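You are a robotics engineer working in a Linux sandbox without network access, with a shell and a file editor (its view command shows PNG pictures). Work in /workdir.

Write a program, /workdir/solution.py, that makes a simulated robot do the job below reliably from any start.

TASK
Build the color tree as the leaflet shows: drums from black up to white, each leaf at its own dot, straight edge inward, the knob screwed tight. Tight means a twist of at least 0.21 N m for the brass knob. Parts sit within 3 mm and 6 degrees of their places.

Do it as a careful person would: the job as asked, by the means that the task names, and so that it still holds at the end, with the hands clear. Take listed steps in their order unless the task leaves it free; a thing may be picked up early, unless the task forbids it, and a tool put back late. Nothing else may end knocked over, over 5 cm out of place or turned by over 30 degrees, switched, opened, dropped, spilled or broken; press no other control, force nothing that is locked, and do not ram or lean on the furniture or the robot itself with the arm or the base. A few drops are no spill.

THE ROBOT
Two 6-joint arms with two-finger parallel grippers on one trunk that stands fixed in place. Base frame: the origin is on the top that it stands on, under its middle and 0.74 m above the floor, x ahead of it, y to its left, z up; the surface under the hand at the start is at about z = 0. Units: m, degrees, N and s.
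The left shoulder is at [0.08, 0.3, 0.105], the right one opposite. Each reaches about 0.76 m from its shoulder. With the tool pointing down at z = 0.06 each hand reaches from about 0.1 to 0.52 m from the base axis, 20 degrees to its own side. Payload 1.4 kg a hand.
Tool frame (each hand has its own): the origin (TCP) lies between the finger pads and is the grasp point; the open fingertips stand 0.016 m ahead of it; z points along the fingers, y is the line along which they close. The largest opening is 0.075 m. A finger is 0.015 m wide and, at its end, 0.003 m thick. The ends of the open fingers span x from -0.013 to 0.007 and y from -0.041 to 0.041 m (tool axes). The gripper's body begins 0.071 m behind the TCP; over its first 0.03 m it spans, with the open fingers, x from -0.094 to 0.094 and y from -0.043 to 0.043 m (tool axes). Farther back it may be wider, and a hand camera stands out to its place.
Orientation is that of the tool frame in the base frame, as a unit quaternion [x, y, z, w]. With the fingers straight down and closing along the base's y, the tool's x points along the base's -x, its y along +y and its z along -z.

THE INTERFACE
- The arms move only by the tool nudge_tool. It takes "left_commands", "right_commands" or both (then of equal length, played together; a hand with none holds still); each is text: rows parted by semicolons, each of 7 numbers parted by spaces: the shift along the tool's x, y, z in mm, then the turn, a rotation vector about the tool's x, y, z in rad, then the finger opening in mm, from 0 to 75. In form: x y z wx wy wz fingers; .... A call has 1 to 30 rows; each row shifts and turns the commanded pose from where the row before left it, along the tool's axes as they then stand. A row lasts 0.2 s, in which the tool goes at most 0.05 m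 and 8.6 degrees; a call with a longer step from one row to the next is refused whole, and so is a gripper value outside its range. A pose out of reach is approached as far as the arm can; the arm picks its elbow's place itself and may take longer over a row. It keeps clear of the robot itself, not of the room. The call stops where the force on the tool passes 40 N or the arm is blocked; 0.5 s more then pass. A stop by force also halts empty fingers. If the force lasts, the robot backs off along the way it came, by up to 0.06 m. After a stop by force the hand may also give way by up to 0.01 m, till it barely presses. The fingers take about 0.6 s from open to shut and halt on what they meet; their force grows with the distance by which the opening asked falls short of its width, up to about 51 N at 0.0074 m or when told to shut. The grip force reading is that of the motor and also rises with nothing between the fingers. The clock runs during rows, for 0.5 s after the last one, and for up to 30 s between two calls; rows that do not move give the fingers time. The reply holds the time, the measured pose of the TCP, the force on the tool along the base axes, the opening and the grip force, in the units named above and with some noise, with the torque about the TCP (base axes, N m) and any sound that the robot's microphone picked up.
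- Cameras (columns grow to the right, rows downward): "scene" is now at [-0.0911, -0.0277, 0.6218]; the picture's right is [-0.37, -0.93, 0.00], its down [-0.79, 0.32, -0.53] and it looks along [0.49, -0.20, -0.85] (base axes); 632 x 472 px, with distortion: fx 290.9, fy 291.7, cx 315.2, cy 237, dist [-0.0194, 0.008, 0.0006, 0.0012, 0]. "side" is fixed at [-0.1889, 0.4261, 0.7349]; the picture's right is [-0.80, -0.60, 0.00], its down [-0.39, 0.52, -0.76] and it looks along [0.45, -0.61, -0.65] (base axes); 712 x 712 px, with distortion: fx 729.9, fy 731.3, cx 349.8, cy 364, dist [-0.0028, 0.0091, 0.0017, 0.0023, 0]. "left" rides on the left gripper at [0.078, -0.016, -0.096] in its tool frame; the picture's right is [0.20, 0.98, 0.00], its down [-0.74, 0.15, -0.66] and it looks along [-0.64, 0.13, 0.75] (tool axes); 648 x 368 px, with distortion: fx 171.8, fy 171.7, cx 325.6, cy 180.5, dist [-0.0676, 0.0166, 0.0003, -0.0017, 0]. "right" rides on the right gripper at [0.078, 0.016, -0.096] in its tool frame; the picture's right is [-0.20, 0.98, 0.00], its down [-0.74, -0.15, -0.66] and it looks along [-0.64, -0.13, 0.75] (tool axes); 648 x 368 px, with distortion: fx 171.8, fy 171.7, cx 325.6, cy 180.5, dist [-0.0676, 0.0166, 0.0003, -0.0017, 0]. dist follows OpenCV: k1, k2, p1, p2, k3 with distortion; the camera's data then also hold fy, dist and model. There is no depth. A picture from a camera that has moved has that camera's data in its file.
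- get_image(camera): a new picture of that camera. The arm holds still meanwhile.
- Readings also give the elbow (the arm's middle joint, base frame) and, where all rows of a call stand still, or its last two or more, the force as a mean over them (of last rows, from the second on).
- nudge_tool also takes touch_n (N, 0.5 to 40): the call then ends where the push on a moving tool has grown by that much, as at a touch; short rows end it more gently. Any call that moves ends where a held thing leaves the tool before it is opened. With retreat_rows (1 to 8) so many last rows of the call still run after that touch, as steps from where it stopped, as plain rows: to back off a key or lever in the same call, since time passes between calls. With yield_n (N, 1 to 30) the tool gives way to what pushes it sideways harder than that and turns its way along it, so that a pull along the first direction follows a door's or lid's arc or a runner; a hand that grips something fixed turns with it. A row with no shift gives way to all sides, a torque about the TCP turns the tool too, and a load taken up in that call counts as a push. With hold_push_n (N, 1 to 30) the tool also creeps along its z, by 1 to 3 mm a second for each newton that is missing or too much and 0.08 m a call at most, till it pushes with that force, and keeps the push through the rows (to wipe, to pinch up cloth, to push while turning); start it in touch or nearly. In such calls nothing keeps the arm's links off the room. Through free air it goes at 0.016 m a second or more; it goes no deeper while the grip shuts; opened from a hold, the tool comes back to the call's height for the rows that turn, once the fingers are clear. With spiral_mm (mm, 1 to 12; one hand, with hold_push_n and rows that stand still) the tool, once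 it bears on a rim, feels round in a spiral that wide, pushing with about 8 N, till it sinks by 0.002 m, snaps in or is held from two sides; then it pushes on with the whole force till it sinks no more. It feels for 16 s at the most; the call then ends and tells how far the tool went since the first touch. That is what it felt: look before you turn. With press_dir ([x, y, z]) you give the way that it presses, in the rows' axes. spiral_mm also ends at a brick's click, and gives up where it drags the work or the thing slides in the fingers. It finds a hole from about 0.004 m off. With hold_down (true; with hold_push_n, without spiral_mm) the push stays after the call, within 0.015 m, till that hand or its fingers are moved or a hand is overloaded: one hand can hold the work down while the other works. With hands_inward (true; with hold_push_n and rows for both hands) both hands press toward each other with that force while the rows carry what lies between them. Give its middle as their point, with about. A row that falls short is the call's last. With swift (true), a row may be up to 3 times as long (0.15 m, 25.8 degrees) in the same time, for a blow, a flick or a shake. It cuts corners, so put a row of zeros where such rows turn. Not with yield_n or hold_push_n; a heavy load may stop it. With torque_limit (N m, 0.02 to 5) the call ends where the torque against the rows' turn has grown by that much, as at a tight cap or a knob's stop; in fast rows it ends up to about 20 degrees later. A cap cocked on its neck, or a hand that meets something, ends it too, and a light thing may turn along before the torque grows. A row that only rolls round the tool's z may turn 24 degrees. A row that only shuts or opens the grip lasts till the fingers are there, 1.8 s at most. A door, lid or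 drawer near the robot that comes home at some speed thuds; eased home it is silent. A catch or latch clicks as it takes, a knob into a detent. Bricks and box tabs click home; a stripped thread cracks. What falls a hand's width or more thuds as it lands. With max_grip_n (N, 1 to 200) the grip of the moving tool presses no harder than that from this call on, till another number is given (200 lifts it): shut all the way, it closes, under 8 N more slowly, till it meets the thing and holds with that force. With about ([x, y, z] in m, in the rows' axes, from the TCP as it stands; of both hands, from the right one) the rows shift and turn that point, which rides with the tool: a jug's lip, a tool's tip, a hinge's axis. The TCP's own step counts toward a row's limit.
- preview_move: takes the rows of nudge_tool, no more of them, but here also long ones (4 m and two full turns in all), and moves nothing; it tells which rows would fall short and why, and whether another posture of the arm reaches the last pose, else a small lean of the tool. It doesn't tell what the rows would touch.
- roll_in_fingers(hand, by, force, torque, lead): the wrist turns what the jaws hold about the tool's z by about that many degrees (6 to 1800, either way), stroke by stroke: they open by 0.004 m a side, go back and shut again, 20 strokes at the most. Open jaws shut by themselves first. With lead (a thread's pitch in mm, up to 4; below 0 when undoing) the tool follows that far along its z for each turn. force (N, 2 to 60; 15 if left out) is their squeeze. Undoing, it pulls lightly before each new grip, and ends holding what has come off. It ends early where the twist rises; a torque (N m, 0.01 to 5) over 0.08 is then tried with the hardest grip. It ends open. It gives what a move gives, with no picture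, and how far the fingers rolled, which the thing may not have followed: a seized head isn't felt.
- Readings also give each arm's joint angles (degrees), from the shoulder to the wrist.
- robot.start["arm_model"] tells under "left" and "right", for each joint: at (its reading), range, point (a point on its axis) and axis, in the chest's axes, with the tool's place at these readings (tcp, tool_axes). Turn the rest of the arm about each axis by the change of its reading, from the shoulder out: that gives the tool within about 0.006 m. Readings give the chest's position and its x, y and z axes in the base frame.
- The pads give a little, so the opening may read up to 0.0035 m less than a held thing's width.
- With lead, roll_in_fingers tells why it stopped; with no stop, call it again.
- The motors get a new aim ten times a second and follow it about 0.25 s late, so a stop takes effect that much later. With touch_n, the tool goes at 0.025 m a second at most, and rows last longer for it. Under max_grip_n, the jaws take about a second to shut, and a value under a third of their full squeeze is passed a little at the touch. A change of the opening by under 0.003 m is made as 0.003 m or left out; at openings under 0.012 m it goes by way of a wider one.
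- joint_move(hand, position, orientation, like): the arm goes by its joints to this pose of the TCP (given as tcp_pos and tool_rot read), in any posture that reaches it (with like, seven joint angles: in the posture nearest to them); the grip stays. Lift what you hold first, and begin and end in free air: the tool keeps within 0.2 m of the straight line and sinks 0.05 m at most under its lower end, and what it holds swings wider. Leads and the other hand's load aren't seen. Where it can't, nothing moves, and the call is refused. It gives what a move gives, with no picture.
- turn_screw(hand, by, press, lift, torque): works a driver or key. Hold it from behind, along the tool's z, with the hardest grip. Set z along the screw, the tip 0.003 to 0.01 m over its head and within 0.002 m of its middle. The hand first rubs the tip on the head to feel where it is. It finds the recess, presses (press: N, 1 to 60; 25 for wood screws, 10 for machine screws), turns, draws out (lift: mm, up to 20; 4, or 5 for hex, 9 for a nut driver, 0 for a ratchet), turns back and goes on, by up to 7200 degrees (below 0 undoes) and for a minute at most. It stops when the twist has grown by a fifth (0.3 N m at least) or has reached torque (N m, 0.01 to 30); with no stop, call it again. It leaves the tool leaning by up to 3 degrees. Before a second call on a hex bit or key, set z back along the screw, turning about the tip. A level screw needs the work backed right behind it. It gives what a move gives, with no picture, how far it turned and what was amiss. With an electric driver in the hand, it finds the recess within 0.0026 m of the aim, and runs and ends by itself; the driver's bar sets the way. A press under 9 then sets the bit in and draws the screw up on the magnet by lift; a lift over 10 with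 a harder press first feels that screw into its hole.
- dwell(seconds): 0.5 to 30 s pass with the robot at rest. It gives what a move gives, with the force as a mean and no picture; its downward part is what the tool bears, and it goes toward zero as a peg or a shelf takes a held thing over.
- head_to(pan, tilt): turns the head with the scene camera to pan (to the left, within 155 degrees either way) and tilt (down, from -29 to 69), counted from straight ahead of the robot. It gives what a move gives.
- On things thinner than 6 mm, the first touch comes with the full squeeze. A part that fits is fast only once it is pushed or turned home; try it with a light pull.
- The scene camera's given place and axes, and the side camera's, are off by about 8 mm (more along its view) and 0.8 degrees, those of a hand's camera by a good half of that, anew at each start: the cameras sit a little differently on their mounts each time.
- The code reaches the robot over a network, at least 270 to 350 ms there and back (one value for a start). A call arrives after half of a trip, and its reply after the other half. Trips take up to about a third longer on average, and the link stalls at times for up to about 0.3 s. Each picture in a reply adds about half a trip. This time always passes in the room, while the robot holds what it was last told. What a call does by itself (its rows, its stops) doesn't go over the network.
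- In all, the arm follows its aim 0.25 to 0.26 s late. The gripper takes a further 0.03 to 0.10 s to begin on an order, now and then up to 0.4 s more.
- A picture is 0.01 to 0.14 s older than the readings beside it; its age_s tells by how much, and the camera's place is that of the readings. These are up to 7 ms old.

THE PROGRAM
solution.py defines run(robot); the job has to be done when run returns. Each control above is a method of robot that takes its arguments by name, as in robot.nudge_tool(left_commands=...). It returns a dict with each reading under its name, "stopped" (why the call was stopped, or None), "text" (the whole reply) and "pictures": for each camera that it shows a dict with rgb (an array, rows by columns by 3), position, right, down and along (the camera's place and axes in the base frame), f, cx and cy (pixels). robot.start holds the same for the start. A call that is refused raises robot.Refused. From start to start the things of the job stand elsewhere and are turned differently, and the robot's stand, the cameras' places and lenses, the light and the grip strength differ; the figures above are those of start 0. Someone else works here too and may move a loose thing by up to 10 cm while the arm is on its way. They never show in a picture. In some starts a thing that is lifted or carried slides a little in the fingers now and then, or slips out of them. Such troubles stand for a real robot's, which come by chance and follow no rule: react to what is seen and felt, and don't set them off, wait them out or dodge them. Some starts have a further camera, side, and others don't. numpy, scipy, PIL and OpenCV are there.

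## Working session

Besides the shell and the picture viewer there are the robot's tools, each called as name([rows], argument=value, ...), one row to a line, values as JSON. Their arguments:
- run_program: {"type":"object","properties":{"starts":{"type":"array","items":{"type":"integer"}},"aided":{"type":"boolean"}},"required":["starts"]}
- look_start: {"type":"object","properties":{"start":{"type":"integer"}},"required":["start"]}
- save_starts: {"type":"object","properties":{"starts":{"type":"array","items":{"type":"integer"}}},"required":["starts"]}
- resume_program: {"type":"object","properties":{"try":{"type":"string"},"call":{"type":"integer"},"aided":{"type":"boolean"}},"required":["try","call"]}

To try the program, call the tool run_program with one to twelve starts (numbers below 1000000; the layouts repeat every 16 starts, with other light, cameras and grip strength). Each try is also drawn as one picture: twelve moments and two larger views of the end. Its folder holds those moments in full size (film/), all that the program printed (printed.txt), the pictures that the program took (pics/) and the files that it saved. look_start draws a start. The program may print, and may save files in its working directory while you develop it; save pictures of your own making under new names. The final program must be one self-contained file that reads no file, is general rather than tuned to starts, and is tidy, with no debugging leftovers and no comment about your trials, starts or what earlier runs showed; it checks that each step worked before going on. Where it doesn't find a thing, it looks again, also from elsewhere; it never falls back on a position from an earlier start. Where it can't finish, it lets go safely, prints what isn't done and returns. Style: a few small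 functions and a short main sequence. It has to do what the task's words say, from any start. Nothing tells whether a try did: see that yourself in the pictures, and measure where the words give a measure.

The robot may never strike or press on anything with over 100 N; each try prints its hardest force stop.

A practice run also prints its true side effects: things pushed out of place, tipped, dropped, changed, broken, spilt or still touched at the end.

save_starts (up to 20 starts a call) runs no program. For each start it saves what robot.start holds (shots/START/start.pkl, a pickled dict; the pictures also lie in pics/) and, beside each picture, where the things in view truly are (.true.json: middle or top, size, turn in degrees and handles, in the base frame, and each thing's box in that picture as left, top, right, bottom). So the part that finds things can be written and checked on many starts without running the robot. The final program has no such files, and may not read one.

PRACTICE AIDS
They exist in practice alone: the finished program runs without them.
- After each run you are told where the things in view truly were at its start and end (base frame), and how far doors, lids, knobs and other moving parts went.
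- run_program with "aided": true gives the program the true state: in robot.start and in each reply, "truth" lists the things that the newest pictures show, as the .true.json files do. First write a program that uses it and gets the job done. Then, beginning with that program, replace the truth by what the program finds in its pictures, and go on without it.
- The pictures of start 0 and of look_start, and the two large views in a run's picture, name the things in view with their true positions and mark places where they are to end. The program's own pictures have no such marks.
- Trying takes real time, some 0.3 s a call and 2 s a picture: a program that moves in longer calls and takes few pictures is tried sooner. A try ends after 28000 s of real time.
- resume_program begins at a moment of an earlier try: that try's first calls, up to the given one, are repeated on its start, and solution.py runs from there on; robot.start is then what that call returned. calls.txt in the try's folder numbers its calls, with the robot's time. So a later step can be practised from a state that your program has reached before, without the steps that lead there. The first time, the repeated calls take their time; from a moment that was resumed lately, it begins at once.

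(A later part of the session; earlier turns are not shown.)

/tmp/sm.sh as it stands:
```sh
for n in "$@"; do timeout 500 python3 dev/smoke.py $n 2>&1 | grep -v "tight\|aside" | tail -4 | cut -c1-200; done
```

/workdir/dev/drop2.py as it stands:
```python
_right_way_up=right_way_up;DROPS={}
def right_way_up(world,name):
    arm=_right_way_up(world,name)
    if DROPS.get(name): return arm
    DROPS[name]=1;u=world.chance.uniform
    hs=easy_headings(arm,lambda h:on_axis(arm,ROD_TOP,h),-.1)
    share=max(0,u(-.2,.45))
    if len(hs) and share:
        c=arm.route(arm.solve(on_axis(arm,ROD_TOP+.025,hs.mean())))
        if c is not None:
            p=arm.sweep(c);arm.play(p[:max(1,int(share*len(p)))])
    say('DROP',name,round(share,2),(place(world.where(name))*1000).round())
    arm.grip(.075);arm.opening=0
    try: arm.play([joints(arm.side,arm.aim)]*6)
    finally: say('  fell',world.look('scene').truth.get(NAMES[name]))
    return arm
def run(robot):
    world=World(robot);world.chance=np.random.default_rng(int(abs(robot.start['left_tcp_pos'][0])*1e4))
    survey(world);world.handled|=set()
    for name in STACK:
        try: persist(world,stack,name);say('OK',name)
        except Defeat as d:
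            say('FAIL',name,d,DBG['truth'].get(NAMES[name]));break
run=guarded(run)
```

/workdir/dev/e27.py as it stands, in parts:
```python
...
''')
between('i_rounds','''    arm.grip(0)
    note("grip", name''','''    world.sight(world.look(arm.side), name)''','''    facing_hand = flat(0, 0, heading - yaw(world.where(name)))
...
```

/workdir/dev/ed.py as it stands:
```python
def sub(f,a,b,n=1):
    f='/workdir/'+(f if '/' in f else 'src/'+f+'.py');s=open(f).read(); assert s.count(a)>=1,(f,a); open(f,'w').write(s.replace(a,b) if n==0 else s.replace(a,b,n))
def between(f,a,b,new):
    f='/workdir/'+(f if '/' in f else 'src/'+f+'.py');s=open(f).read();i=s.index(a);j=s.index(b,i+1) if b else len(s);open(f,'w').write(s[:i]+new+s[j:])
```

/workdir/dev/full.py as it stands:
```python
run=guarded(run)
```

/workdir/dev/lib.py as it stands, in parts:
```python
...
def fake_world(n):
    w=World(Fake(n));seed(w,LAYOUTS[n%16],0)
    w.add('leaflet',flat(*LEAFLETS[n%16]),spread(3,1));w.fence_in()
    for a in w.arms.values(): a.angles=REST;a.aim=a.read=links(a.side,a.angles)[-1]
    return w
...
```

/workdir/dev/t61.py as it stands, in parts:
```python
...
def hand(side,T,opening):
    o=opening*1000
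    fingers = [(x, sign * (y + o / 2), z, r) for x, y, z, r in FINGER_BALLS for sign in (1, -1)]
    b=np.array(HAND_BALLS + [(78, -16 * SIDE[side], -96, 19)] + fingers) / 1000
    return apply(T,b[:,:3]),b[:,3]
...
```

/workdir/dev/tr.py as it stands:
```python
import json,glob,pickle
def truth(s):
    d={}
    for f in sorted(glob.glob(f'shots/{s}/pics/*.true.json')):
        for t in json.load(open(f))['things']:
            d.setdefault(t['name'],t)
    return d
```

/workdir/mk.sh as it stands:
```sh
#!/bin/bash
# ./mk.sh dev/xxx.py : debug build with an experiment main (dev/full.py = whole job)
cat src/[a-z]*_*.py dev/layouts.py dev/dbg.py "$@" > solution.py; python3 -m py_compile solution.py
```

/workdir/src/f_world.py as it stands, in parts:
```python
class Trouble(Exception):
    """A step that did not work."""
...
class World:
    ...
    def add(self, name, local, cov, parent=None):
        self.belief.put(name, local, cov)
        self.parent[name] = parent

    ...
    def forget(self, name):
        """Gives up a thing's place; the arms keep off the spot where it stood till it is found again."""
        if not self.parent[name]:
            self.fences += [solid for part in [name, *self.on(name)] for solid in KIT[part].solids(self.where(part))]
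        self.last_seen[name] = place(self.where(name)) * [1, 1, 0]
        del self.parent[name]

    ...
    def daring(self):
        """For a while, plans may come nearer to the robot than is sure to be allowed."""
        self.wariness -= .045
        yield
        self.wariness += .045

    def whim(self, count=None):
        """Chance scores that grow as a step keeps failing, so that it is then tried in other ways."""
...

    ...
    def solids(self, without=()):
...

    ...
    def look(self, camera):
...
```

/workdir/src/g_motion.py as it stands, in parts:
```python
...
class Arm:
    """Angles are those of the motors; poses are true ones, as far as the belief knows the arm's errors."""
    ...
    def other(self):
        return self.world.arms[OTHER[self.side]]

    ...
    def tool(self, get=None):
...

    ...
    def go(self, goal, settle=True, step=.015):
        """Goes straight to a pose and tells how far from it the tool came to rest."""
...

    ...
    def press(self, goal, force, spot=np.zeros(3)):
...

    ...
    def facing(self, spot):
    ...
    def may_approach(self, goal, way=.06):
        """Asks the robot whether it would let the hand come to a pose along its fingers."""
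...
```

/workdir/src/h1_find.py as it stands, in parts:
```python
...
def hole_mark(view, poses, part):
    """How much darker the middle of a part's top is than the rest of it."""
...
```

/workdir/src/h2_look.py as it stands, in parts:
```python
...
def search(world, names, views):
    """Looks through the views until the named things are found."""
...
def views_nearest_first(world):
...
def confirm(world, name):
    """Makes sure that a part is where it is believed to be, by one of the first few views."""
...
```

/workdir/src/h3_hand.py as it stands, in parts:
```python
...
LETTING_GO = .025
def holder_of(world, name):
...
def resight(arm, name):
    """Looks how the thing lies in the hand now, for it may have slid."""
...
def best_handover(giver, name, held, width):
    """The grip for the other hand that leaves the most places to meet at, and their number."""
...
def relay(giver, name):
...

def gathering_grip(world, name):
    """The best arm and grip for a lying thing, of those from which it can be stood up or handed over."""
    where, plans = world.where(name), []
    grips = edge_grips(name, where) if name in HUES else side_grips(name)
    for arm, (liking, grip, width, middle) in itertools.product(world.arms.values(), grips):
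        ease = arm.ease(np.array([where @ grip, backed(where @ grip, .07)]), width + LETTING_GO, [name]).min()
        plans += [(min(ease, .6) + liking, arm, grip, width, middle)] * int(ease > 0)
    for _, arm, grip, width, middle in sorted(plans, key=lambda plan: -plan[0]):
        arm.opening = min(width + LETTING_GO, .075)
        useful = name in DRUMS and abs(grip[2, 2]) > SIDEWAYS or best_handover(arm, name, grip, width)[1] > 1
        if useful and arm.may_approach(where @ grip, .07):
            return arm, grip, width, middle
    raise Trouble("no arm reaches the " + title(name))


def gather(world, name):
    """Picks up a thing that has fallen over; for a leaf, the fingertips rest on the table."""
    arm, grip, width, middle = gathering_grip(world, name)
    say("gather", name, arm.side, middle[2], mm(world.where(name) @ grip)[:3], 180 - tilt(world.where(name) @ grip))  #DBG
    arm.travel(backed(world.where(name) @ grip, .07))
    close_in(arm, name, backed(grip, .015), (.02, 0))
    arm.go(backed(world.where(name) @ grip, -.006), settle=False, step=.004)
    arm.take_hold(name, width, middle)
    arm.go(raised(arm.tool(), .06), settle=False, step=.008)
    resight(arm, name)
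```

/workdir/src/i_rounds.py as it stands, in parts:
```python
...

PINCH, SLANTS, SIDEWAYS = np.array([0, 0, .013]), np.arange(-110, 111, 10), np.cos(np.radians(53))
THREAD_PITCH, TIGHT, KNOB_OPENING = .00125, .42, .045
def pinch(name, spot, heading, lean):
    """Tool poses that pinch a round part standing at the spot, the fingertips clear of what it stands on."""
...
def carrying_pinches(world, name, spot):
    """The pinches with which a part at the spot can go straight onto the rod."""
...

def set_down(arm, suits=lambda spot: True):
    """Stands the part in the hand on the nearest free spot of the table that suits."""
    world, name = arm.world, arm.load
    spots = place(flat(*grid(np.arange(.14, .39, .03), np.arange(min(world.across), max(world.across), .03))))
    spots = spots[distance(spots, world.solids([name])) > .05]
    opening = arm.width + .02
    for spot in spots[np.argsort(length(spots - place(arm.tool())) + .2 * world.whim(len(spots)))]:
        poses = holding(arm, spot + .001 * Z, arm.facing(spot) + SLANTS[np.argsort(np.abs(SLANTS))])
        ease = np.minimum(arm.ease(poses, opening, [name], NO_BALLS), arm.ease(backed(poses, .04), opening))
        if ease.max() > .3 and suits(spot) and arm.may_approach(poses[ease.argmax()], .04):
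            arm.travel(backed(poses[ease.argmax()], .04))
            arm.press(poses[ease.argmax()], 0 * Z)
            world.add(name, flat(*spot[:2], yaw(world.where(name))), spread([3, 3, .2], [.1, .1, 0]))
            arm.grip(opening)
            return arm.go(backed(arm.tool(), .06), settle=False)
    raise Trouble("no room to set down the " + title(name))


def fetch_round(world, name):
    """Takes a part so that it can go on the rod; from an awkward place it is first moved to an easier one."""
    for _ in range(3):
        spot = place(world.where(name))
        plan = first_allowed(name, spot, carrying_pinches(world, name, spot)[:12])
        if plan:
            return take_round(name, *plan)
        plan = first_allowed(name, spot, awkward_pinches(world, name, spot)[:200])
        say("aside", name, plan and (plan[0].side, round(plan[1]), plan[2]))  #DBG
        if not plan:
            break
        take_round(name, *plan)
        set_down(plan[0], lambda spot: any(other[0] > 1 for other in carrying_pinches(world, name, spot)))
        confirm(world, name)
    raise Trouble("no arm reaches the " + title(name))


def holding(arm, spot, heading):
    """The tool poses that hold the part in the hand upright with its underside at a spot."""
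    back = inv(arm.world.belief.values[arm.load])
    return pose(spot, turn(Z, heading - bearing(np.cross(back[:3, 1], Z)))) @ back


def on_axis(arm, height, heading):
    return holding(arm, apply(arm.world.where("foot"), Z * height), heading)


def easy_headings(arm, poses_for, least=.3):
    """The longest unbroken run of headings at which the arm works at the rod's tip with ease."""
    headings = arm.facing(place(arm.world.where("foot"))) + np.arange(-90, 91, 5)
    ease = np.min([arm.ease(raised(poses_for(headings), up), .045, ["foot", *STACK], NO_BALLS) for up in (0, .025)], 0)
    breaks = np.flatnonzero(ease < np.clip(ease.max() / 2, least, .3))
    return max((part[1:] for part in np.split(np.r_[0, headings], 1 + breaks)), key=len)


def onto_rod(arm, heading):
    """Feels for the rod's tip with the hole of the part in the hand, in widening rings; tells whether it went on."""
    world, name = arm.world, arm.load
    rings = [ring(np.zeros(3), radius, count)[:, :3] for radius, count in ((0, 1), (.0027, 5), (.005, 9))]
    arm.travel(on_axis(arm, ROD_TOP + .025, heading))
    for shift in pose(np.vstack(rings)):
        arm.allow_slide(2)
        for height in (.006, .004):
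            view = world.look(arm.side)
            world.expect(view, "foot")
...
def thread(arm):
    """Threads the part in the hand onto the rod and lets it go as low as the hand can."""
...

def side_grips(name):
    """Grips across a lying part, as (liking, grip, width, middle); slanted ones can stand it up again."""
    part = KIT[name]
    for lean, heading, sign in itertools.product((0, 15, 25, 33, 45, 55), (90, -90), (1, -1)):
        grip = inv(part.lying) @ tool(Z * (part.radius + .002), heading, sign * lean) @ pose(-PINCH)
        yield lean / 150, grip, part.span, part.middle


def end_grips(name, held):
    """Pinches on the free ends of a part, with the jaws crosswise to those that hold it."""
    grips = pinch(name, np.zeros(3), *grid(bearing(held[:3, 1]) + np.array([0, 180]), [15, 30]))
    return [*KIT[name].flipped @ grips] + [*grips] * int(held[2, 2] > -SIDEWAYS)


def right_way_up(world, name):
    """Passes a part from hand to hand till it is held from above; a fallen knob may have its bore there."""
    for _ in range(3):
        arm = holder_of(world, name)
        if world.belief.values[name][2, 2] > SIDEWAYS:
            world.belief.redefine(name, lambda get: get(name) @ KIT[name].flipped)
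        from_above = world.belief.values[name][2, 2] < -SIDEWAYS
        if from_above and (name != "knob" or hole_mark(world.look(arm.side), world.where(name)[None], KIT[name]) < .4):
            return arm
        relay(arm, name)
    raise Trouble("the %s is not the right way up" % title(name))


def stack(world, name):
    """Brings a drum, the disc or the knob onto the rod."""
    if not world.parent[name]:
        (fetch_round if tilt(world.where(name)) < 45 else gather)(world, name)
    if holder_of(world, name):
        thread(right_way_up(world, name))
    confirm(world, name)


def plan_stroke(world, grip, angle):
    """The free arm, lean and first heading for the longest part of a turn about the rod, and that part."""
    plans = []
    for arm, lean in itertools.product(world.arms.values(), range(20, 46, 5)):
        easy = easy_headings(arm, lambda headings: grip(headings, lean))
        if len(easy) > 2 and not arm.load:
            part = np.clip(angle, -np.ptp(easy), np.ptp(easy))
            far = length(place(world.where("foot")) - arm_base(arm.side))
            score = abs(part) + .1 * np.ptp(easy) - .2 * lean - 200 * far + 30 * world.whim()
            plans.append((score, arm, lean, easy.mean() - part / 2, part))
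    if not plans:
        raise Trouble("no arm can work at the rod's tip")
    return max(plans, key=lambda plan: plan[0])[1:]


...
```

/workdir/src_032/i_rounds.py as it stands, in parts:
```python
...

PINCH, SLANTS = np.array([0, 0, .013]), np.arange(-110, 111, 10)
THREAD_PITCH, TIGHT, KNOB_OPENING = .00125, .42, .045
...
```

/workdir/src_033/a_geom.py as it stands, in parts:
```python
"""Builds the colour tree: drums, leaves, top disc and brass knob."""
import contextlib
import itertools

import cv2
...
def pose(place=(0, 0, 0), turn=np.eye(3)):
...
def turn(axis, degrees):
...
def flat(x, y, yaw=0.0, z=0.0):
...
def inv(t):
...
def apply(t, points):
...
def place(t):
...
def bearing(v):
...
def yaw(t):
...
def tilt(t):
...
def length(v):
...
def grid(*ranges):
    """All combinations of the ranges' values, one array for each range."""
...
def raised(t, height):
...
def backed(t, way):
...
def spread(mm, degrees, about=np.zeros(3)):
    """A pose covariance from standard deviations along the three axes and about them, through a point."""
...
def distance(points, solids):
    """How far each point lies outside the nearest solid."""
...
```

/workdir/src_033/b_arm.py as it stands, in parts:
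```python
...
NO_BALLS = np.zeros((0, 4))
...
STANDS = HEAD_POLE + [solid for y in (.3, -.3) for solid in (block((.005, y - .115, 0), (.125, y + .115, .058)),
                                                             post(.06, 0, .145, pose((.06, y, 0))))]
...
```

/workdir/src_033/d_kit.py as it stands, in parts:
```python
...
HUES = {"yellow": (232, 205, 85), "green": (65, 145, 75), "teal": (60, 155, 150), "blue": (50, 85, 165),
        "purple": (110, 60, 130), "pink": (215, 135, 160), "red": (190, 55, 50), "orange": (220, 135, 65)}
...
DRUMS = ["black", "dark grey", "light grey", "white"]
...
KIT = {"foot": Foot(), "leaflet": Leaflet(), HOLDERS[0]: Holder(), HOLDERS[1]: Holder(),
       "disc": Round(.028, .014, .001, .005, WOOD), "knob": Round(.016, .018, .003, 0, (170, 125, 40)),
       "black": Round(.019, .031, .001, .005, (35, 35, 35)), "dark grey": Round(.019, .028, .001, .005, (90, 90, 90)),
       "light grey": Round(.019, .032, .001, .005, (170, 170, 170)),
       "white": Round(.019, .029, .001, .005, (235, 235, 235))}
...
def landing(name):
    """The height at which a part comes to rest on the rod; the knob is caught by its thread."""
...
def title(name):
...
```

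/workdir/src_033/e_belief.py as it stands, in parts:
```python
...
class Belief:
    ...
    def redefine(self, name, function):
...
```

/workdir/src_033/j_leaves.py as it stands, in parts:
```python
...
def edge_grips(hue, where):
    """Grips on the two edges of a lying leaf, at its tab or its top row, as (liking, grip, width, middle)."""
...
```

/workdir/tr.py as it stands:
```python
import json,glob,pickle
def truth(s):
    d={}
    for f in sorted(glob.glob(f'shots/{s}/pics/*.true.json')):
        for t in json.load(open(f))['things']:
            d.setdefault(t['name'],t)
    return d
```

run_program(starts=[136,137,138,139,140,141], aided=true)

```text
start 136: the program ran to its end; ended at 425 s after 186 calls; force stops 0; side effects: none; picture: runs/037_start136/film.png
truly, at the start (base frame, m): color tree foot middle [0.253, -0.093, 0.087], turned 5.0 degrees; black drum middle [0.226, -0.294, 0.016], turned -97.0 degrees; dark grey drum middle [0.134, 0.123, 0.014], turned -153.0 degrees; light grey drum middle [0.197, -0.416, 0.016], turned 57.0 degrees; white drum middle [0.175, 0.056, 0.015], turned -156.0 degrees; green hue leaf middle [0.496, 0.23, 0.075], turned -19.0 degrees; red hue leaf middle [0.481, 0.186, 0.076], turned -19.0 degrees; purple hue leaf middle [0.466, 0.143, 0.076], turned -19.0 degrees; yellow hue leaf middle [0.452, 0.099, 0.075], turned -19.0 degrees; blue hue leaf middle [0.447, -0.296, 0.076], turned -18.0 degrees; pink hue leaf middle [0.433, -0.34, 0.075], turned -18.0 degrees; orange hue leaf middle [0.419, -0.384, 0.075], turned -18.0 degrees; teal hue leaf middle [0.395, -0.424, 0.075], turned -18.0 degrees; top disc middle [0.188, 0.318, 0.007], turned -63.0 degrees; brass knob middle [0.229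, -0.48, 0.009], turned 23.0 degrees; leaf holder middle [0.454, 0.171, 0.012], turned -109.0 degrees
truly, at the end (base frame, m): color tree foot middle [0.253, -0.093, 0.087], turned 5.0 degrees; black drum middle [0.253, -0.093, 0.042], turned -112.0 degrees; dark grey drum middle [0.253, -0.093, 0.071], turned 32.0 degrees; light grey drum middle [0.253, -0.094, 0.101], turned -178.0 degrees; white drum middle [0.168, 0.24, 0.019], turned 164.0 degrees; green hue leaf middle [0.496, 0.23, 0.075], turned -19.0 degrees; red hue leaf middle [0.481, 0.186, 0.076], turned -19.0 degrees; purple hue leaf middle [0.466, 0.143, 0.076], turned -19.0 degrees; yellow hue leaf middle [0.452, 0.099, 0.075], turned -19.0 degrees; blue hue leaf middle [0.447, -0.296, 0.076], turned -18.0 degrees; pink hue leaf middle [0.433, -0.34, 0.075], turned -18.0 degrees; orange hue leaf middle [0.419, -0.384, 0.075], turned -18.0 degrees; teal hue leaf middle [0.395, -0.424, 0.075], turned -18.0 degrees; top disc middle [0.188, 0.318, 0.007], turned -63.0 degrees; brass knob middle [0.229, -0.48, 0.009], turned 23.0 degrees; leaf holder middle [0.454, 0.171, 0.012], turned -109.0 degrees
[146s c49] DROP black 0.360 [ 255. -228.  115.]
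[148s c50]   ! right ['heard: thud'] None
[151s c52]   fell [0.151, -0.178, 0.019, 147.0, 90]
Trouble: the black drum slipped out of the fingers
[163s c54] gather black left 0.015 [ 157.7 -167.3   31.9] 33.000
[255s c92] OK black
[278s c103] DROP dark grey 0.140 [141. 103.  89.]
[280s c104]   ! right ['heard: thud'] None
[283s c106]   fell None
Trouble: the dark grey drum slipped out of the fingers
[327s c126] OK dark grey
[350s c137] DROP light grey 0.040 [ 219. -402.   59.]
[355s c140]   fell [0.207, -0.405, 0.016, 60.0, 0]
Trouble: the light grey drum slipped out of the fingers
[399s c161] OK light grey
[419s c171] DROP white 0.400 [225.  18. 119.]
[421s c172]   ! right ['heard: thud'] None
[424s c174]   fell [0.168, 0.24, 0.019, 164.0, 90]
Trouble: the white drum slipped out of the fingers
Trouble: no arm reaches the white drum
Trouble: no arm reaches the white drum
Trouble: no arm reaches the white drum
Trouble: no arm reaches the white drum
Trouble: no arm reaches the white drum
Trouble: no arm reaches the white drum
Trouble: no arm reaches the white drum
[424s c175] FAIL white no arm reaches the white drum [0.168, 0.24, 0.019, 164.0, 90]

start 137: the program ran to its end; ended at 264 s after 113 calls; force stops 0; side effects: ct dark is still touched; picture: runs/037_start137/film.png
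truly, at the start (base frame, m): color tree foot middle [0.361, -0.081, 0.087], turned -97.0 degrees; black drum middle [0.247, -0.236, 0.016], turned 155.0 degrees; dark grey drum middle [0.251, 0.134, 0.014], turned -21.0 degrees; light grey drum middle [0.165, -0.258, 0.016], turned 30.0 degrees; white drum middle [0.154, -0.007, 0.015], turned 98.0 degrees; green hue leaf middle [0.378, 0.256, 0.075], turned 2.0 degrees; red hue leaf middle [0.379, 0.21, 0.076], turned 2.0 degrees; purple hue leaf middle [0.38, 0.165, 0.076], turned 2.0 degrees; yellow hue leaf middle [0.382, 0.119, 0.075], turned 2.0 degrees; blue hue leaf middle [0.326, -0.318, 0.076], turned 19.0 degrees; pink hue leaf middle [0.341, -0.361, 0.075], turned 19.0 degrees; orange hue leaf middle [0.356, -0.404, 0.075], turned 19.0 degrees; teal hue leaf middle [0.361, -0.451, 0.075], turned 19.0 degrees; top disc middle [0.169, 0.158, 0.007], turned -101.0 degrees; brass knob middle [0.189, -0.458, 0.009], turned -159.0 degrees; leaf holder middle [0.359, 0.187, 0.012], turned -88.0 degrees
truly, at the end (base frame, m): color tree foot middle [0.361, -0.081, 0.087], turned -97.0 degrees; black drum middle [0.361, -0.081, 0.042], turned -116.0 degrees; dark grey drum middle [0.245, 0.211, 0.065], turned 161.0 degrees; light grey drum middle [0.165, -0.258, 0.016], turned 30.0 degrees; white drum middle [0.154, -0.007, 0.015], turned 98.0 degrees; green hue leaf middle [0.378, 0.256, 0.075], turned 2.0 degrees; red hue leaf middle [0.379, 0.21, 0.076], turned 2.0 degrees; purple hue leaf middle [0.38, 0.165, 0.076], turned 2.0 degrees; yellow hue leaf middle [0.382, 0.119, 0.075], turned 2.0 degrees; blue hue leaf middle [0.326, -0.318, 0.076], turned 19.0 degrees; pink hue leaf middle [0.341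, -0.361, 0.075], turned 19.0 degrees; orange hue leaf middle [0.356, -0.404, 0.075], turned 19.0 degrees; teal hue leaf middle [0.361, -0.451, 0.075], turned 19.0 degrees; top disc middle [0.169, 0.158, 0.007], turned -101.0 degrees; brass knob middle [0.189, -0.458, 0.009], turned -159.0 degrees; leaf holder middle [0.359, 0.187, 0.012], turned -88.0 degrees
[148s c51] DROP black 0.040 [ 252. -217.   65.]
[153s c54]   fell [0.262, -0.292, 0.016, -125.0, 180]
Trouble: the black drum slipped out of the fingers
[200s c75] OK black
[219s c85] DROP dark grey 0.320 [239.  94. 114.]
[221s c86]   ! left ['heard: thud'] None
[224s c88]   fell [0.247, 0.211, 0.019, 154.0, 90]
Trouble: the dark grey drum slipped out of the fingers
[232s c91] gather dark grey right 0.014 [243.  203.6  30.2] 45.000
Trouble: no room to set down the dark grey drum
Trouble: no room to set down the dark grey drum
Trouble: no room to set down the dark grey drum
Trouble: no room to set down the dark grey drum
Trouble: no room to set down the dark grey drum
Trouble: no room to set down the dark grey drum
Trouble: no room to set down the dark grey drum
[263s c104] FAIL dark grey no room to set down the dark grey drum [0.245, 0.211, 0.065, 161.0, 89]

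start 138: the program ran to its end; ended at 260 s after 108 calls; force stops 0; side effects: ct dark is still touched; picture: runs/037_start138/film.png
truly, at the start (base frame, m): color tree foot middle [0.24, -0.192, 0.087], turned -89.0 degrees; black drum middle [0.187, -0.469, 0.016], turned 73.0 degrees; dark grey drum middle [0.182, 0.069, 0.014], turned -104.0 degrees; light grey drum middle [0.255, -0.528, 0.016], turned -169.0 degrees; white drum middle [0.104, -0.016, 0.015], turned 113.0 degrees; green hue leaf middle [0.333, 0.138, 0.075], turned -11.0 degrees; red hue leaf middle [0.324, 0.093, 0.076], turned -11.0 degrees; purple hue leaf middle [0.315, 0.048, 0.076], turned -11.0 degrees; yellow hue leaf middle [0.306, 0.003, 0.075], turned -11.0 degrees; blue hue leaf middle [0.404, -0.348, 0.076], turned 1.0 degrees; pink hue leaf middle [0.405, -0.394, 0.075], turned 1.0 degrees; orange hue leaf middle [0.405, -0.44, 0.075], turned 1.0 degrees; teal hue leaf middle [0.396, -0.487, 0.075], turned 1.0 degrees; top disc middle [0.107, 0.163, 0.007], turned -59.0 degrees; brass knob middle [0.386, -0.561, 0.009], turned -95.0 degrees; leaf holder middle [0.299, 0.075, 0.012], turned -101.0 degrees
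truly, at the end (base frame, m): color tree foot middle [0.24, -0.192, 0.087], turned -89.0 degrees; black drum middle [0.24, -0.192, 0.042], turned 176.0 degrees; dark grey drum middle [0.191, 0.059, 0.07], turned -49.0 degrees; light grey drum middle [0.255, -0.528, 0.016], turned -169.0 degrees; white drum middle [0.104, -0.016, 0.015], turned 113.0 degrees; green hue leaf middle [0.333, 0.138, 0.075], turned -11.0 degrees; red hue leaf middle [0.324, 0.093, 0.076], turned -11.0 degrees; purple hue leaf middle [0.315, 0.048, 0.076], turned -11.0 degrees; yellow hue leaf middle [0.306, 0.003, 0.075], turned -11.0 degrees; blue hue leaf middle [0.404, -0.348, 0.076], turned 1.0 degrees; pink hue leaf middle [0.405, -0.394, 0.075], turned 1.0 degrees; orange hue leaf middle [0.405, -0.44, 0.075], turned 1.0 degrees; teal hue leaf middle [0.396, -0.487, 0.075], turned 1.0 degrees; top disc middle [0.107, 0.163, 0.007], turned -59.0 degrees; brass knob middle [0.386, -0.561, 0.009], turned -95.0 degrees; leaf holder middle [0.299, 0.075, 0.012], turned -101.0 degrees
[146s c48] DROP black 0.110 [ 215. -459.   73.]
[151s c51]   fell [0.23, -0.49, 0.016, 77.0, 0]
Trouble: the black drum slipped out of the fingers
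[193s c71] OK black
[213s c81] DROP dark grey 0.100 [187.  59.  69.]
[217s c84]   fell [0.191, 0.06, 0.019, -39.0, 90]
Trouble: the dark grey drum slipped out of the fingers
[226s c87] gather dark grey right 0.014 [186.2  55.4  31.9] 32.998
Trouble: no place for the hands to meet
Trouble: no place for the hands to meet
Trouble: no place for the hands to meet
Trouble: no place for the hands to meet
Trouble: no place for the hands to meet
Trouble: no place for the hands to meet
Trouble: no place for the hands to meet
[259s c99] FAIL dark grey no place for the hands to meet [0.191, 0.059, 0.07, -49.0, 89]

start 139: the program ran to its end; ended at 472 s after 182 calls; force stops 0; side effects: none; picture: runs/037_start139/film.png
truly, at the start (base frame, m): color tree foot middle [0.378, -0.003, 0.087], turned 93.0 degrees; black drum middle [0.194, -0.059, 0.016], turned 69.0 degrees; dark grey drum middle [0.292, 0.279, 0.014], turned 94.0 degrees; light grey drum middle [0.319, -0.239, 0.016], turned 0.0 degrees; white drum middle [0.218, 0.191, 0.015], turned 28.0 degrees; green hue leaf middle [0.411, 0.29, 0.075], turned 0.0 degrees; red hue leaf middle [0.41, 0.245, 0.076], turned -1.0 degrees; purple hue leaf middle [0.411, 0.198, 0.076], turned 0.0 degrees; yellow hue leaf middle [0.41, 0.152, 0.075], turned 0.0 degrees; blue hue leaf middle [0.447, -0.176, 0.076], turned 12.0 degrees; pink hue leaf middle [0.457, -0.22, 0.075], turned 12.0 degrees; orange hue leaf middle [0.467, -0.27, 0.075], turned 12.0 degrees; teal hue leaf middle [0.466, -0.312, 0.075], turned 12.0 degrees; top disc middle [0.191, 0.32, 0.007], turned -102.0 degrees; brass knob middle [0.355, -0.404, 0.009], turned -149.0 degrees; leaf holder middle [0.441, -0.247, 0.012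], turned -78.0 degrees
truly, at the end (base frame, m): color tree foot middle [0.378, -0.003, 0.087], turned 93.0 degrees; black drum middle [0.378, -0.003, 0.042], turned 90.0 degrees; dark grey drum middle [0.378, -0.003, 0.071], turned 40.0 degrees; light grey drum middle [0.446, -0.127, 0.018], turned 104.0 degrees; white drum middle [0.218, 0.191, 0.015], turned 28.0 degrees; green hue leaf middle [0.411, 0.29, 0.075], turned 0.0 degrees; red hue leaf middle [0.411, 0.244, 0.076], turned -1.0 degrees; purple hue leaf middle [0.411, 0.198, 0.076], turned 0.0 degrees; yellow hue leaf middle [0.41, 0.152, 0.075], turned 0.0 degrees; blue hue leaf middle [0.447, -0.176, 0.076], turned 12.0 degrees; pink hue leaf middle [0.457, -0.22, 0.075], turned 12.0 degrees; orange hue leaf middle [0.468, -0.27, 0.075], turned 12.0 degrees; teal hue leaf middle [0.466, -0.312, 0.075], turned 12.0 degrees; top disc middle [0.191, 0.32, 0.007], turned -102.0 degrees; brass knob middle [0.355, -0.404, 0.009], turned -149.0 degrees; set square middle [0.069, 0.819, 0.187], turned 104.0 degrees
[132s c45] DROP black 0 [187. -42.  44.]
[137s c48]   fell [0.202, -0.015, 0.016, 67.0, 0]
Trouble: the black drum slipped out of the fingers
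[191s c70] OK black
[211s c79] DROP dark grey 0 [273. 274.  44.]
[215s c82]   fell [0.26, 0.265, 0.014, 93.0, 0]
Trouble: the dark grey drum slipped out of the fingers
[271s c105] OK dark grey
[293s c115] DROP light grey 0.400 [ 367. -151.  164.]
[294s c116]   ! right ['heard: thud'] None
[297s c118]   fell [0.446, -0.127, 0.018, 104.0, 90]
Trouble: the light grey drum slipped out of the fingers
Trouble: the light grey drum is not where it was
Trouble: no arm reaches the light grey drum
Trouble: no arm reaches the light grey drum
Trouble: no arm reaches the light grey drum
Trouble: no arm reaches the light grey drum
Trouble: no arm reaches the light grey drum
Trouble: no arm reaches the light grey drum
[470s c165] FAIL light grey no arm reaches the light grey drum [0.446, -0.127, 0.018, 104.0, 90]

start 140: the program ran to its end; ended at 622 s after 290 calls; force stops 0; side effects: none; picture: runs/037_start140/film.png
truly, at the start (base frame, m): color tree foot middle [0.255, -0.187, 0.087], turned 114.0 degrees; black drum middle [0.22, -0.381, 0.016], turned 137.0 degrees; dark grey drum middle [0.165, -0.007, 0.014], turned -36.0 degrees; light grey drum middle [0.122, -0.436, 0.016], turned 3.0 degrees; white drum middle [0.256, -0.008, 0.015], turned -97.0 degrees; green hue leaf middle [0.386, 0.161, 0.075], turned 6.0 degrees; red hue leaf middle [0.39, 0.115, 0.076], turned 6.0 degrees; purple hue leaf middle [0.395, 0.069, 0.076], turned 6.0 degrees; yellow hue leaf middle [0.4, 0.023, 0.075], turned 6.0 degrees; blue hue leaf middle [0.405, -0.393, 0.076], turned -2.0 degrees; pink hue leaf middle [0.404, -0.439, 0.075], turned -2.0 degrees; orange hue leaf middle [0.402, -0.485, 0.075], turned -2.0 degrees; teal hue leaf middle [0.39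, -0.53, 0.075], turned -2.0 degrees; top disc middle [0.126, 0.159, 0.007], turned 91.0 degrees; brass knob middle [0.249, -0.59, 0.009], turned 11.0 degrees; leaf holder middle [0.372, 0.09, 0.012], turned -84.0 degrees
truly, at the end (base frame, m): color tree foot middle [0.255, -0.187, 0.087], turned 114.0 degrees; black drum middle [0.255, -0.187, 0.042], turned 108.0 degrees; dark grey drum middle [0.255, -0.186, 0.071], turned -139.0 degrees; light grey drum middle [0.255, -0.187, 0.101], turned 135.0 degrees; white drum middle [0.256, -0.187, 0.132], turned -137.0 degrees; green hue leaf middle [0.386, 0.161, 0.075], turned 6.0 degrees; red hue leaf middle [0.39, 0.115, 0.076], turned 6.0 degrees; purple hue leaf middle [0.395, 0.069, 0.076], turned 6.0 degrees; yellow hue leaf middle [0.4, 0.023, 0.075], turned 6.0 degrees; blue hue leaf middle [0.405, -0.393, 0.076], turned -2.0 degrees; pink hue leaf middle [0.404, -0.439, 0.075], turned -2.0 degrees; orange hue leaf middle [0.402, -0.485, 0.075], turned -2.0 degrees; teal hue leaf middle [0.39, -0.53, 0.075], turned -2.0 degrees; top disc middle [0.255, -0.186, 0.153], turned 18.0 degrees; brass knob middle [0.255, -0.186, 0.176], turned 103.0 degrees; set square middle [0.069, 0.619, 0.187], turned 104.0 degrees
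[157s c51] DROP black 0.350 [ 259. -317.  129.]
[159s c52]   ! right ['heard: thud'] None
[162s c54]   fell [0.281, -0.309, 0.016, 175.0, 0]
Trouble: the black drum slipped out of the fingers
[218s c76] OK black
[238s c86] DROP dark grey 0.390 [214. -47. 139.]
[240s c87]   ! right ['heard: thud'] None
[243s c89]   fell [0.219, -0.014, 0.014, -51.0, 0]
Trouble: the dark grey drum slipped out of the fingers
[294s c110] OK dark grey
[301s c111] aside light grey ('right', -77, np.int64(-15))
[349s c134] DROP light grey 0 [ 144. -457.   48.]
[353s c137]   fell [0.151, -0.449, 0.016, 12.0, 0]
Trouble: the light grey drum slipped out of the fingers
Trouble: the light grey drum is not where it was
[417s c165] OK light grey
[435s c174] DROP white 0 [243. -20.  46.]
[440s c177]   fell [0.244, -0.026, 0.015, -102.0, 0]
Trouble: the white drum slipped out of the fingers
[479s c197] OK white
[499s c207] DROP disc 0.140 [146. 114.  96.]
[504s c210]   fell [0.157, 0.115, 0.007, 66.0, 0]
Trouble: the disc slipped out of the fingers
[544s c230] OK disc
[566s c241] DROP knob 0.100 [ 238. -576.   69.]
[570s c244]   fell [0.238, -0.579, 0.009, 13.0, 0]
Trouble: the knob slipped out of the fingers
[622s c267] OK knob

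start 141: the program ran to its end; ended at 190 s after 75 calls; force stops 0; side effects: none; picture: runs/037_start141/film.png
truly, at the start (base frame, m): color tree foot middle [0.182, -0.054, 0.087], turned 88.0 degrees; black drum middle [0.14, -0.201, 0.016], turned 10.0 degrees; dark grey drum middle [0.09, 0.118, 0.014], turned -12.0 degrees; light grey drum middle [0.313, -0.323, 0.016], turned -56.0 degrees; white drum middle [0.294, 0.139, 0.015], turned -149.0 degrees; green hue leaf middle [0.453, 0.122, 0.075], turned 4.0 degrees; red hue leaf middle [0.457, 0.076, 0.076], turned 4.0 degrees; purple hue leaf middle [0.46, 0.031, 0.076], turned 4.0 degrees; yellow hue leaf middle [0.464, -0.015, 0.075], turned 4.0 degrees; blue hue leaf middle [0.445, -0.191, 0.076], turned 18.0 degrees; pink hue leaf middle [0.46, -0.234, 0.075], turned 18.0 degrees; orange hue leaf middle [0.475, -0.278, 0.075], turned 18.0 degrees; teal hue leaf middle [0.479, -0.325, 0.075], turned 18.0 degrees; top disc middle [0.26, 0.271, 0.007], turned 12.0 degrees; leaf holder middle [0.447, -0.263, 0.012], turned -72.0 degrees; leaf holder middle [0.437, 0.052, 0.012], turned -86.0 degrees
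truly, at the end (base frame, m): color tree foot middle [0.182, -0.054, 0.087], turned 88.0 degrees; black drum middle [0.219, -0.182, 0.019], turned -53.0 degrees; dark grey drum middle [0.09, 0.118, 0.014], turned -12.0 degrees; light grey drum middle [0.313, -0.323, 0.016], turned -56.0 degrees; white drum middle [0.294, 0.139, 0.015], turned -149.0 degrees; green hue leaf middle [0.453, 0.122, 0.075], turned 4.0 degrees; red hue leaf middle [0.457, 0.076, 0.076], turned 4.0 degrees; purple hue leaf middle [0.46, 0.031, 0.076], turned 4.0 degrees; yellow hue leaf middle [0.464, -0.015, 0.075], turned 4.0 degrees; blue hue leaf middle [0.445, -0.191, 0.076], turned 18.0 degrees; pink hue leaf middle [0.46, -0.234, 0.075], turned 18.0 degrees; orange hue leaf middle [0.475, -0.278, 0.075], turned 18.0 degrees; teal hue leaf middle [0.479, -0.325, 0.075], turned 18.0 degrees; top disc middle [0.26, 0.271, 0.007], turned 12.0 degrees; brass knob middle [0.181, -0.43, 0.009], turned -30.0 degrees; leaf holder middle [0.447, -0.263, 0.012], turned -72.0 degrees
[123s c38] aside black ('right', 1, np.int64(0))
[184s c64] DROP black 0 [ 185. -211.   48.]
[189s c67]   fell [0.219, -0.182, 0.019, -53.0, 90]
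Trouble: the black drum slipped out of the fingers
Trouble: no arm reaches the black drum
Trouble: no arm reaches the black drum
Trouble: no arm reaches the black drum
Trouble: no arm reaches the black drum
Trouble: no arm reaches the black drum
Trouble: no arm reaches the black drum
Trouble: no arm reaches the black drum
[189s c68] FAIL black no arm reaches the black drum [0.219, -0.182, 0.019, -53.0, 90]
```

```bash
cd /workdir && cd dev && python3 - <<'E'
from ed import *
sub('i_rounds','PINCH, SLANTS, SIDEWAYS = np.array([0, 0, .013]), np.arange(-110, 111, 10), np.cos(np.radians(53))','PINCH, SLANTS = np.array([0, 0, .013]), np.arange(-110, 111, 10)')
between('i_rounds','def set_down(','def fetch_round','''def holding(arm, spot, heading):
    """The tool poses that hold the part in the hand upright with its underside at a spot."""
    back = inv(arm.world.belief.values[arm.load])
    return pose(spot, turn(Z, heading - bearing(np.cross(back[:3, 1], Z)))) @ back


def set_down(arm, suits=lambda where: True, aims=(holding,)):
    """Puts the part in the hand on the nearest free spot of the table that suits."""
    world, name = arm.world, arm.load
    spots = place(flat(*grid(np.arange(.14, .39, .03), np.arange(min(world.across), max(world.across), .03))))
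    spots = spots[distance(spots, world.solids([name])) > .05]
    spots = spots[np.argsort(length(spots - place(arm.tool())) + .2 * world.whim(len(spots)))]
    opening = arm.width + .02
    for aim, spot in itertools.product(aims, spots):
        poses = aim(arm, spot + .001 * Z, arm.facing(spot) + SLANTS[np.argsort(np.abs(SLANTS))])
        ease = np.minimum(arm.ease(poses, opening, [name], NO_BALLS), arm.ease(backed(poses, .04), opening))
        goal = poses[ease.argmax()] if ease.max(initial=0) > .3 else None
        if goal is not None and suits(goal @ world.belief.values[name]) and arm.may_approach(goal, .04):
            arm.travel(backed(goal, .04))
            arm.press(goal, 0 * Z)
            world.add(name, flat(*spot[:2], yaw(world.where(name))), spread([3, 3, .2], [.1, .1, 0]))
            arm.grip(opening)
            return arm.go(backed(arm.tool(), .06), settle=False)
    raise Trouble("no room to set down the " + title(name))


''')
sub('i_rounds','''lambda spot: any(other[0] > 1 for other in carrying_pinches(world, name, spot)))''','''lambda where: any(other[0] > 1 for other in carrying_pinches(world, name, place(where))))''')
sub('i_rounds','''        confirm(world, name)
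    raise Trouble("no arm reaches the " + title(name))


def holding(arm, spot, heading):
    """The tool poses that hold the part in the hand upright with its underside at a spot."""
    back = inv(arm.world.belief.values[arm.load])
    return pose(spot, turn(Z, heading - bearing(np.cross(back[:3, 1], Z)))) @ back
''','''        confirm(world, name)
    raise Trouble("no arm reaches the " + title(name))
''')
between('i_rounds','def side_grips(','def plan_stroke','''def side_grips(name):
    """Grips on a lying drum as (liking, grip, width, middle); slanted ones across it can stand it up again."""
    part = KIT[name]
    for lean, heading in itertools.product(range(-45, 46, 15), range(0, 360, 90)):
        grip = inv(part.lying) @ tool(Z * (part.radius + .002), heading, lean) @ pose(-PINCH)
        across = heading % 180 > 0
        yield across * (lean not in (0, 15)) + lean / 500, grip, part.span if across else part.height, part.middle


def touching(least, most, arm, spot, headings):
    """Tool poses at which the drum in the hand touches the table at a spot, its axis so many degrees off level."""
    part, poses = KIT[arm.load], tool(np.zeros(3), *grid(headings, np.arange(-45, 46, 5)))
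    drums = poses @ arm.world.belief.values[arm.load]
    slope = np.abs(tilt(drums) - 90)
    height = part.radius * np.cos(np.radians(slope)) + part.height / 2 * np.sin(np.radians(slope))
    poses = pose(spot + np.outer(height, Z) - apply(drums, part.middle)) @ poses
    return poses[(slope >= least) & (slope <= most)]


def lies(world, name):
    """Whether a drum is on its side, on the table or for the hand that would carry it to the rod."""
    lean = tool(np.zeros(3), 0, 25) if holder_of(world, name) else np.eye(4)
    return name in DRUMS and tilt(lean @ world.belief.values[name]) > 30


def stand_up(world, name):
    """Tips a lying drum so far that it settles on an end; if need be, it is first laid in an easier place."""
    suits = lambda where: abs(where[2, 2]) > .5 or any(plan[0] > 1.3 for plan in gathering_plans(world, name, where))
    for _ in range(3):
        if lies(world, name):
            arm = holder_of(world, name) or gather(world, name)
            set_down(arm, suits, [functools.partial(touching, *slopes) for slopes in ((70, 90), (53, 70), (0, 5))])
            world.forget(name)
            search(world, [name], views_nearest_first(world))
    if lies(world, name):
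        raise Trouble("the %s does not stand up" % title(name))


def end_grips(name, held):
    """Pinches on the free end of a part, with the jaws crosswise to those that hold it."""
    return KIT[name].flipped @ pinch(name, np.zeros(3), *grid(bearing(held[:3, 1]) + np.array([0, 180]), [15, 30]))


def right_way_up(world, name):
    """A fallen knob may have its bore on top; it is then turned over by passing it to the other hand."""
    for _ in range(3):
        arm = holder_of(world, name)
        if world.belief.values[name][2, 2] > 0:
            world.belief.redefine(name, lambda get: get(name) @ KIT[name].flipped)
        if name != "knob" or hole_mark(world.look(arm.side), world.where(name)[None], KIT[name]) < .4:
            return arm
        relay(arm, name)
    raise Trouble("the %s is not the right way up" % title(name))


def stack(world, name):
    """Brings a drum, the disc or the knob onto the rod."""
    stand_up(world, name)
    if not world.parent[name]:
        fetch_round(world, name)
    if holder_of(world, name):
        thread(right_way_up(world, name))
    confirm(world, name)


''')
between('h3_hand','def gathering_grip(','def gather(world','''def gathering_plans(world, name, where):
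    """The grips on a lying thing as (score, arm, grip, width, middle), also those that the robot may not allow."""
    grips = edge_grips(name, where) if name in HUES else side_grips(name)
    for arm, (liking, grip, width, middle) in itertools.product(world.arms.values(), grips):
        ends = np.array([where @ grip, backed(where @ grip, .07)])
        with world.daring():
            possible = arm.ease(ends, width + LETTING_GO, [name], NO_BALLS).min() > 0
        if possible:
            yield min(*arm.ease(ends, width + LETTING_GO, [name], NO_BALLS), .6) + liking, arm, grip, width, middle


def gathering_grip(world, name):
    """The best arm and grip for a lying thing; a leaf has to be handed over from it."""
    where = world.where(name)
    for _, arm, grip, width, middle in sorted(gathering_plans(world, name, where), key=lambda plan: -plan[0]):
        arm.opening = min(width + LETTING_GO, .075)
        if (name in DRUMS or best_handover(arm, name, grip, width)[1] > 1) and arm.may_approach(where @ grip, .07):
            return arm, grip, width, middle
    raise Trouble("no arm reaches the " + title(name))


''')
sub('h3_hand','''    arm.go(raised(arm.tool(), .06), settle=False, step=.008)
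    resight(arm, name)
''','''    arm.go(raised(arm.tool(), .06), settle=False, step=.008)
    resight(arm, name)
    return arm
''')
sub('a_geom','import contextlib\n','import contextlib\nimport functools\n')
E
cd ..; cat > dev/t88.py <<'E'
from lib import *
Arm.may_approach=lambda *a,**k:True
class Done(Exception): pass
def travel(s,goal,settle=True): raise Done(backed(goal,-.04))
Arm.travel=travel
rng=np.random.default_rng(0);res=[]
CASES=[(8,3,(.168,.24),164),(9,1,(.247,.211),154),(10,1,(.191,.06),-39),(11,2,(.446,-.127),104),(13,0,(.219,-.182),-53)]
for lay,k,xy,a in CASES+[(l,k,None,0) for l in range(16) for k in range(4)]:
    w=fake_world(lay);name=DRUMS[k]
    for d in DRUMS[:k]: w.add(d,pose(Z*landing(d)),spread(1,1),'foot')
    for _ in range(200):
        sp=place(w.where(name))+np.r_[rng.normal(size=2)*.05,0]
        if distance(sp+.019*Z,w.solids([name])+STANDS)>.022: break
    w.add(name,flat(*(xy or sp[:2]),a or rng.uniform(0,180))@KIT[name].lying,spread(1,1));sp=place(w.where(name))
    t=time.process_time();story=''
    try:
      for _ in range(3):
        arm,grip,width,mid=gathering_grip(w,name)
        story+=f' {arm.side[0]}{"x" if width==.038 else "e"}{180-tilt(w.where(name)@grip):.0f}'
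        w.add(name,inv(grip),spread(1,1),arm.side);arm.width=width
        if not lies(w,name): story+=' direct'
        try:
            w.add(name,inv(grip)@KIT[name].flipped if not lies(w,name) else inv(grip),spread(1,1),arm.side);stand_up(w,name)
        except Done as d:
            T=d.args[0]@w.belief.values[name];story+=f' ->{abs(tilt(T)-90):.0f}'
            if abs(T[2,2])>.5: res.append('ok');break
            w.add(name,flat(*apply(T,KIT[name].middle)[:2],bearing(T[:3,2])-90)@KIT[name].lying,spread(1,1))
      else: res.append('loop')
    except Trouble as e: res.append(str(e)[:8]);story+=' '+str(e)
    if xy or res[-1]!='ok' or story.count('>')>1: print(lay,name,sp[:2].round(2),story,round(time.process_time()-t))
from collections import Counter;print(Counter(res))
E
python3 dev/t88.py 2>&1 | head -70
```

```text
8 white [0.17 0.25]  lx15 ->55 1
9 dark grey [0.25 0.22]  rx45 ->70 0
10 dark grey [0.18 0.05]  rx30 ->75 0
11 light grey [ 0.46 -0.12]  no arm reaches the light grey drum 0
13 black [ 0.21 -0.19]  re0 ->0 rx15 ->55 3
3 black [ 0.04 -0.17]  re0 ->0 rx15 ->55 2
7 black [ 0.34 -0.38]  re45 ->0 rx30 ->75 11
8 black [ 0.26 -0.22]  re15 ->0 rx15 ->55 3
12 dark grey [ 0.14 -0.09]  le30 ->0 rx45 ->70 3
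12 white [ 0.35 -0.08]  no arm reaches the white drum 0
15 black [-0.06 -0.3 ]  re15 ->0 rx15 ->55 4
15 dark grey [0.05 0.11]  rx0 ->5 rx15 ->55 2
15 light grey [-0.   -0.51]  re30 ->0 rx30 ->75 3
15 white [ 0.02 -0.11]  re45 no room to set down the white drum 15
Counter({'ok': 66, 'no arm r': 2, 'no room ': 1})
```

```bash
cd /workdir && grep -n "SIDEWAYS" src/* | head; grep -n "def stand_up\|def touching\|def gathering_plans" src/*; bash /tmp/sm.sh 13 3 && ./mk.sh dev/drop2.py && echo built
```

```text
src/h3_hand.py:88:def gathering_plans(world, name, where):
src/i_rounds.py:199:def touching(least, most, arm, spot, headings):
src/i_rounds.py:215:def stand_up(world, name):
The colour tree is built.
layout 13 robot time 1909 cpu 62
Trouble: the knob does not go onto the rod
The colour tree is built.
layout 3 robot time 2023 cpu 69
built
```

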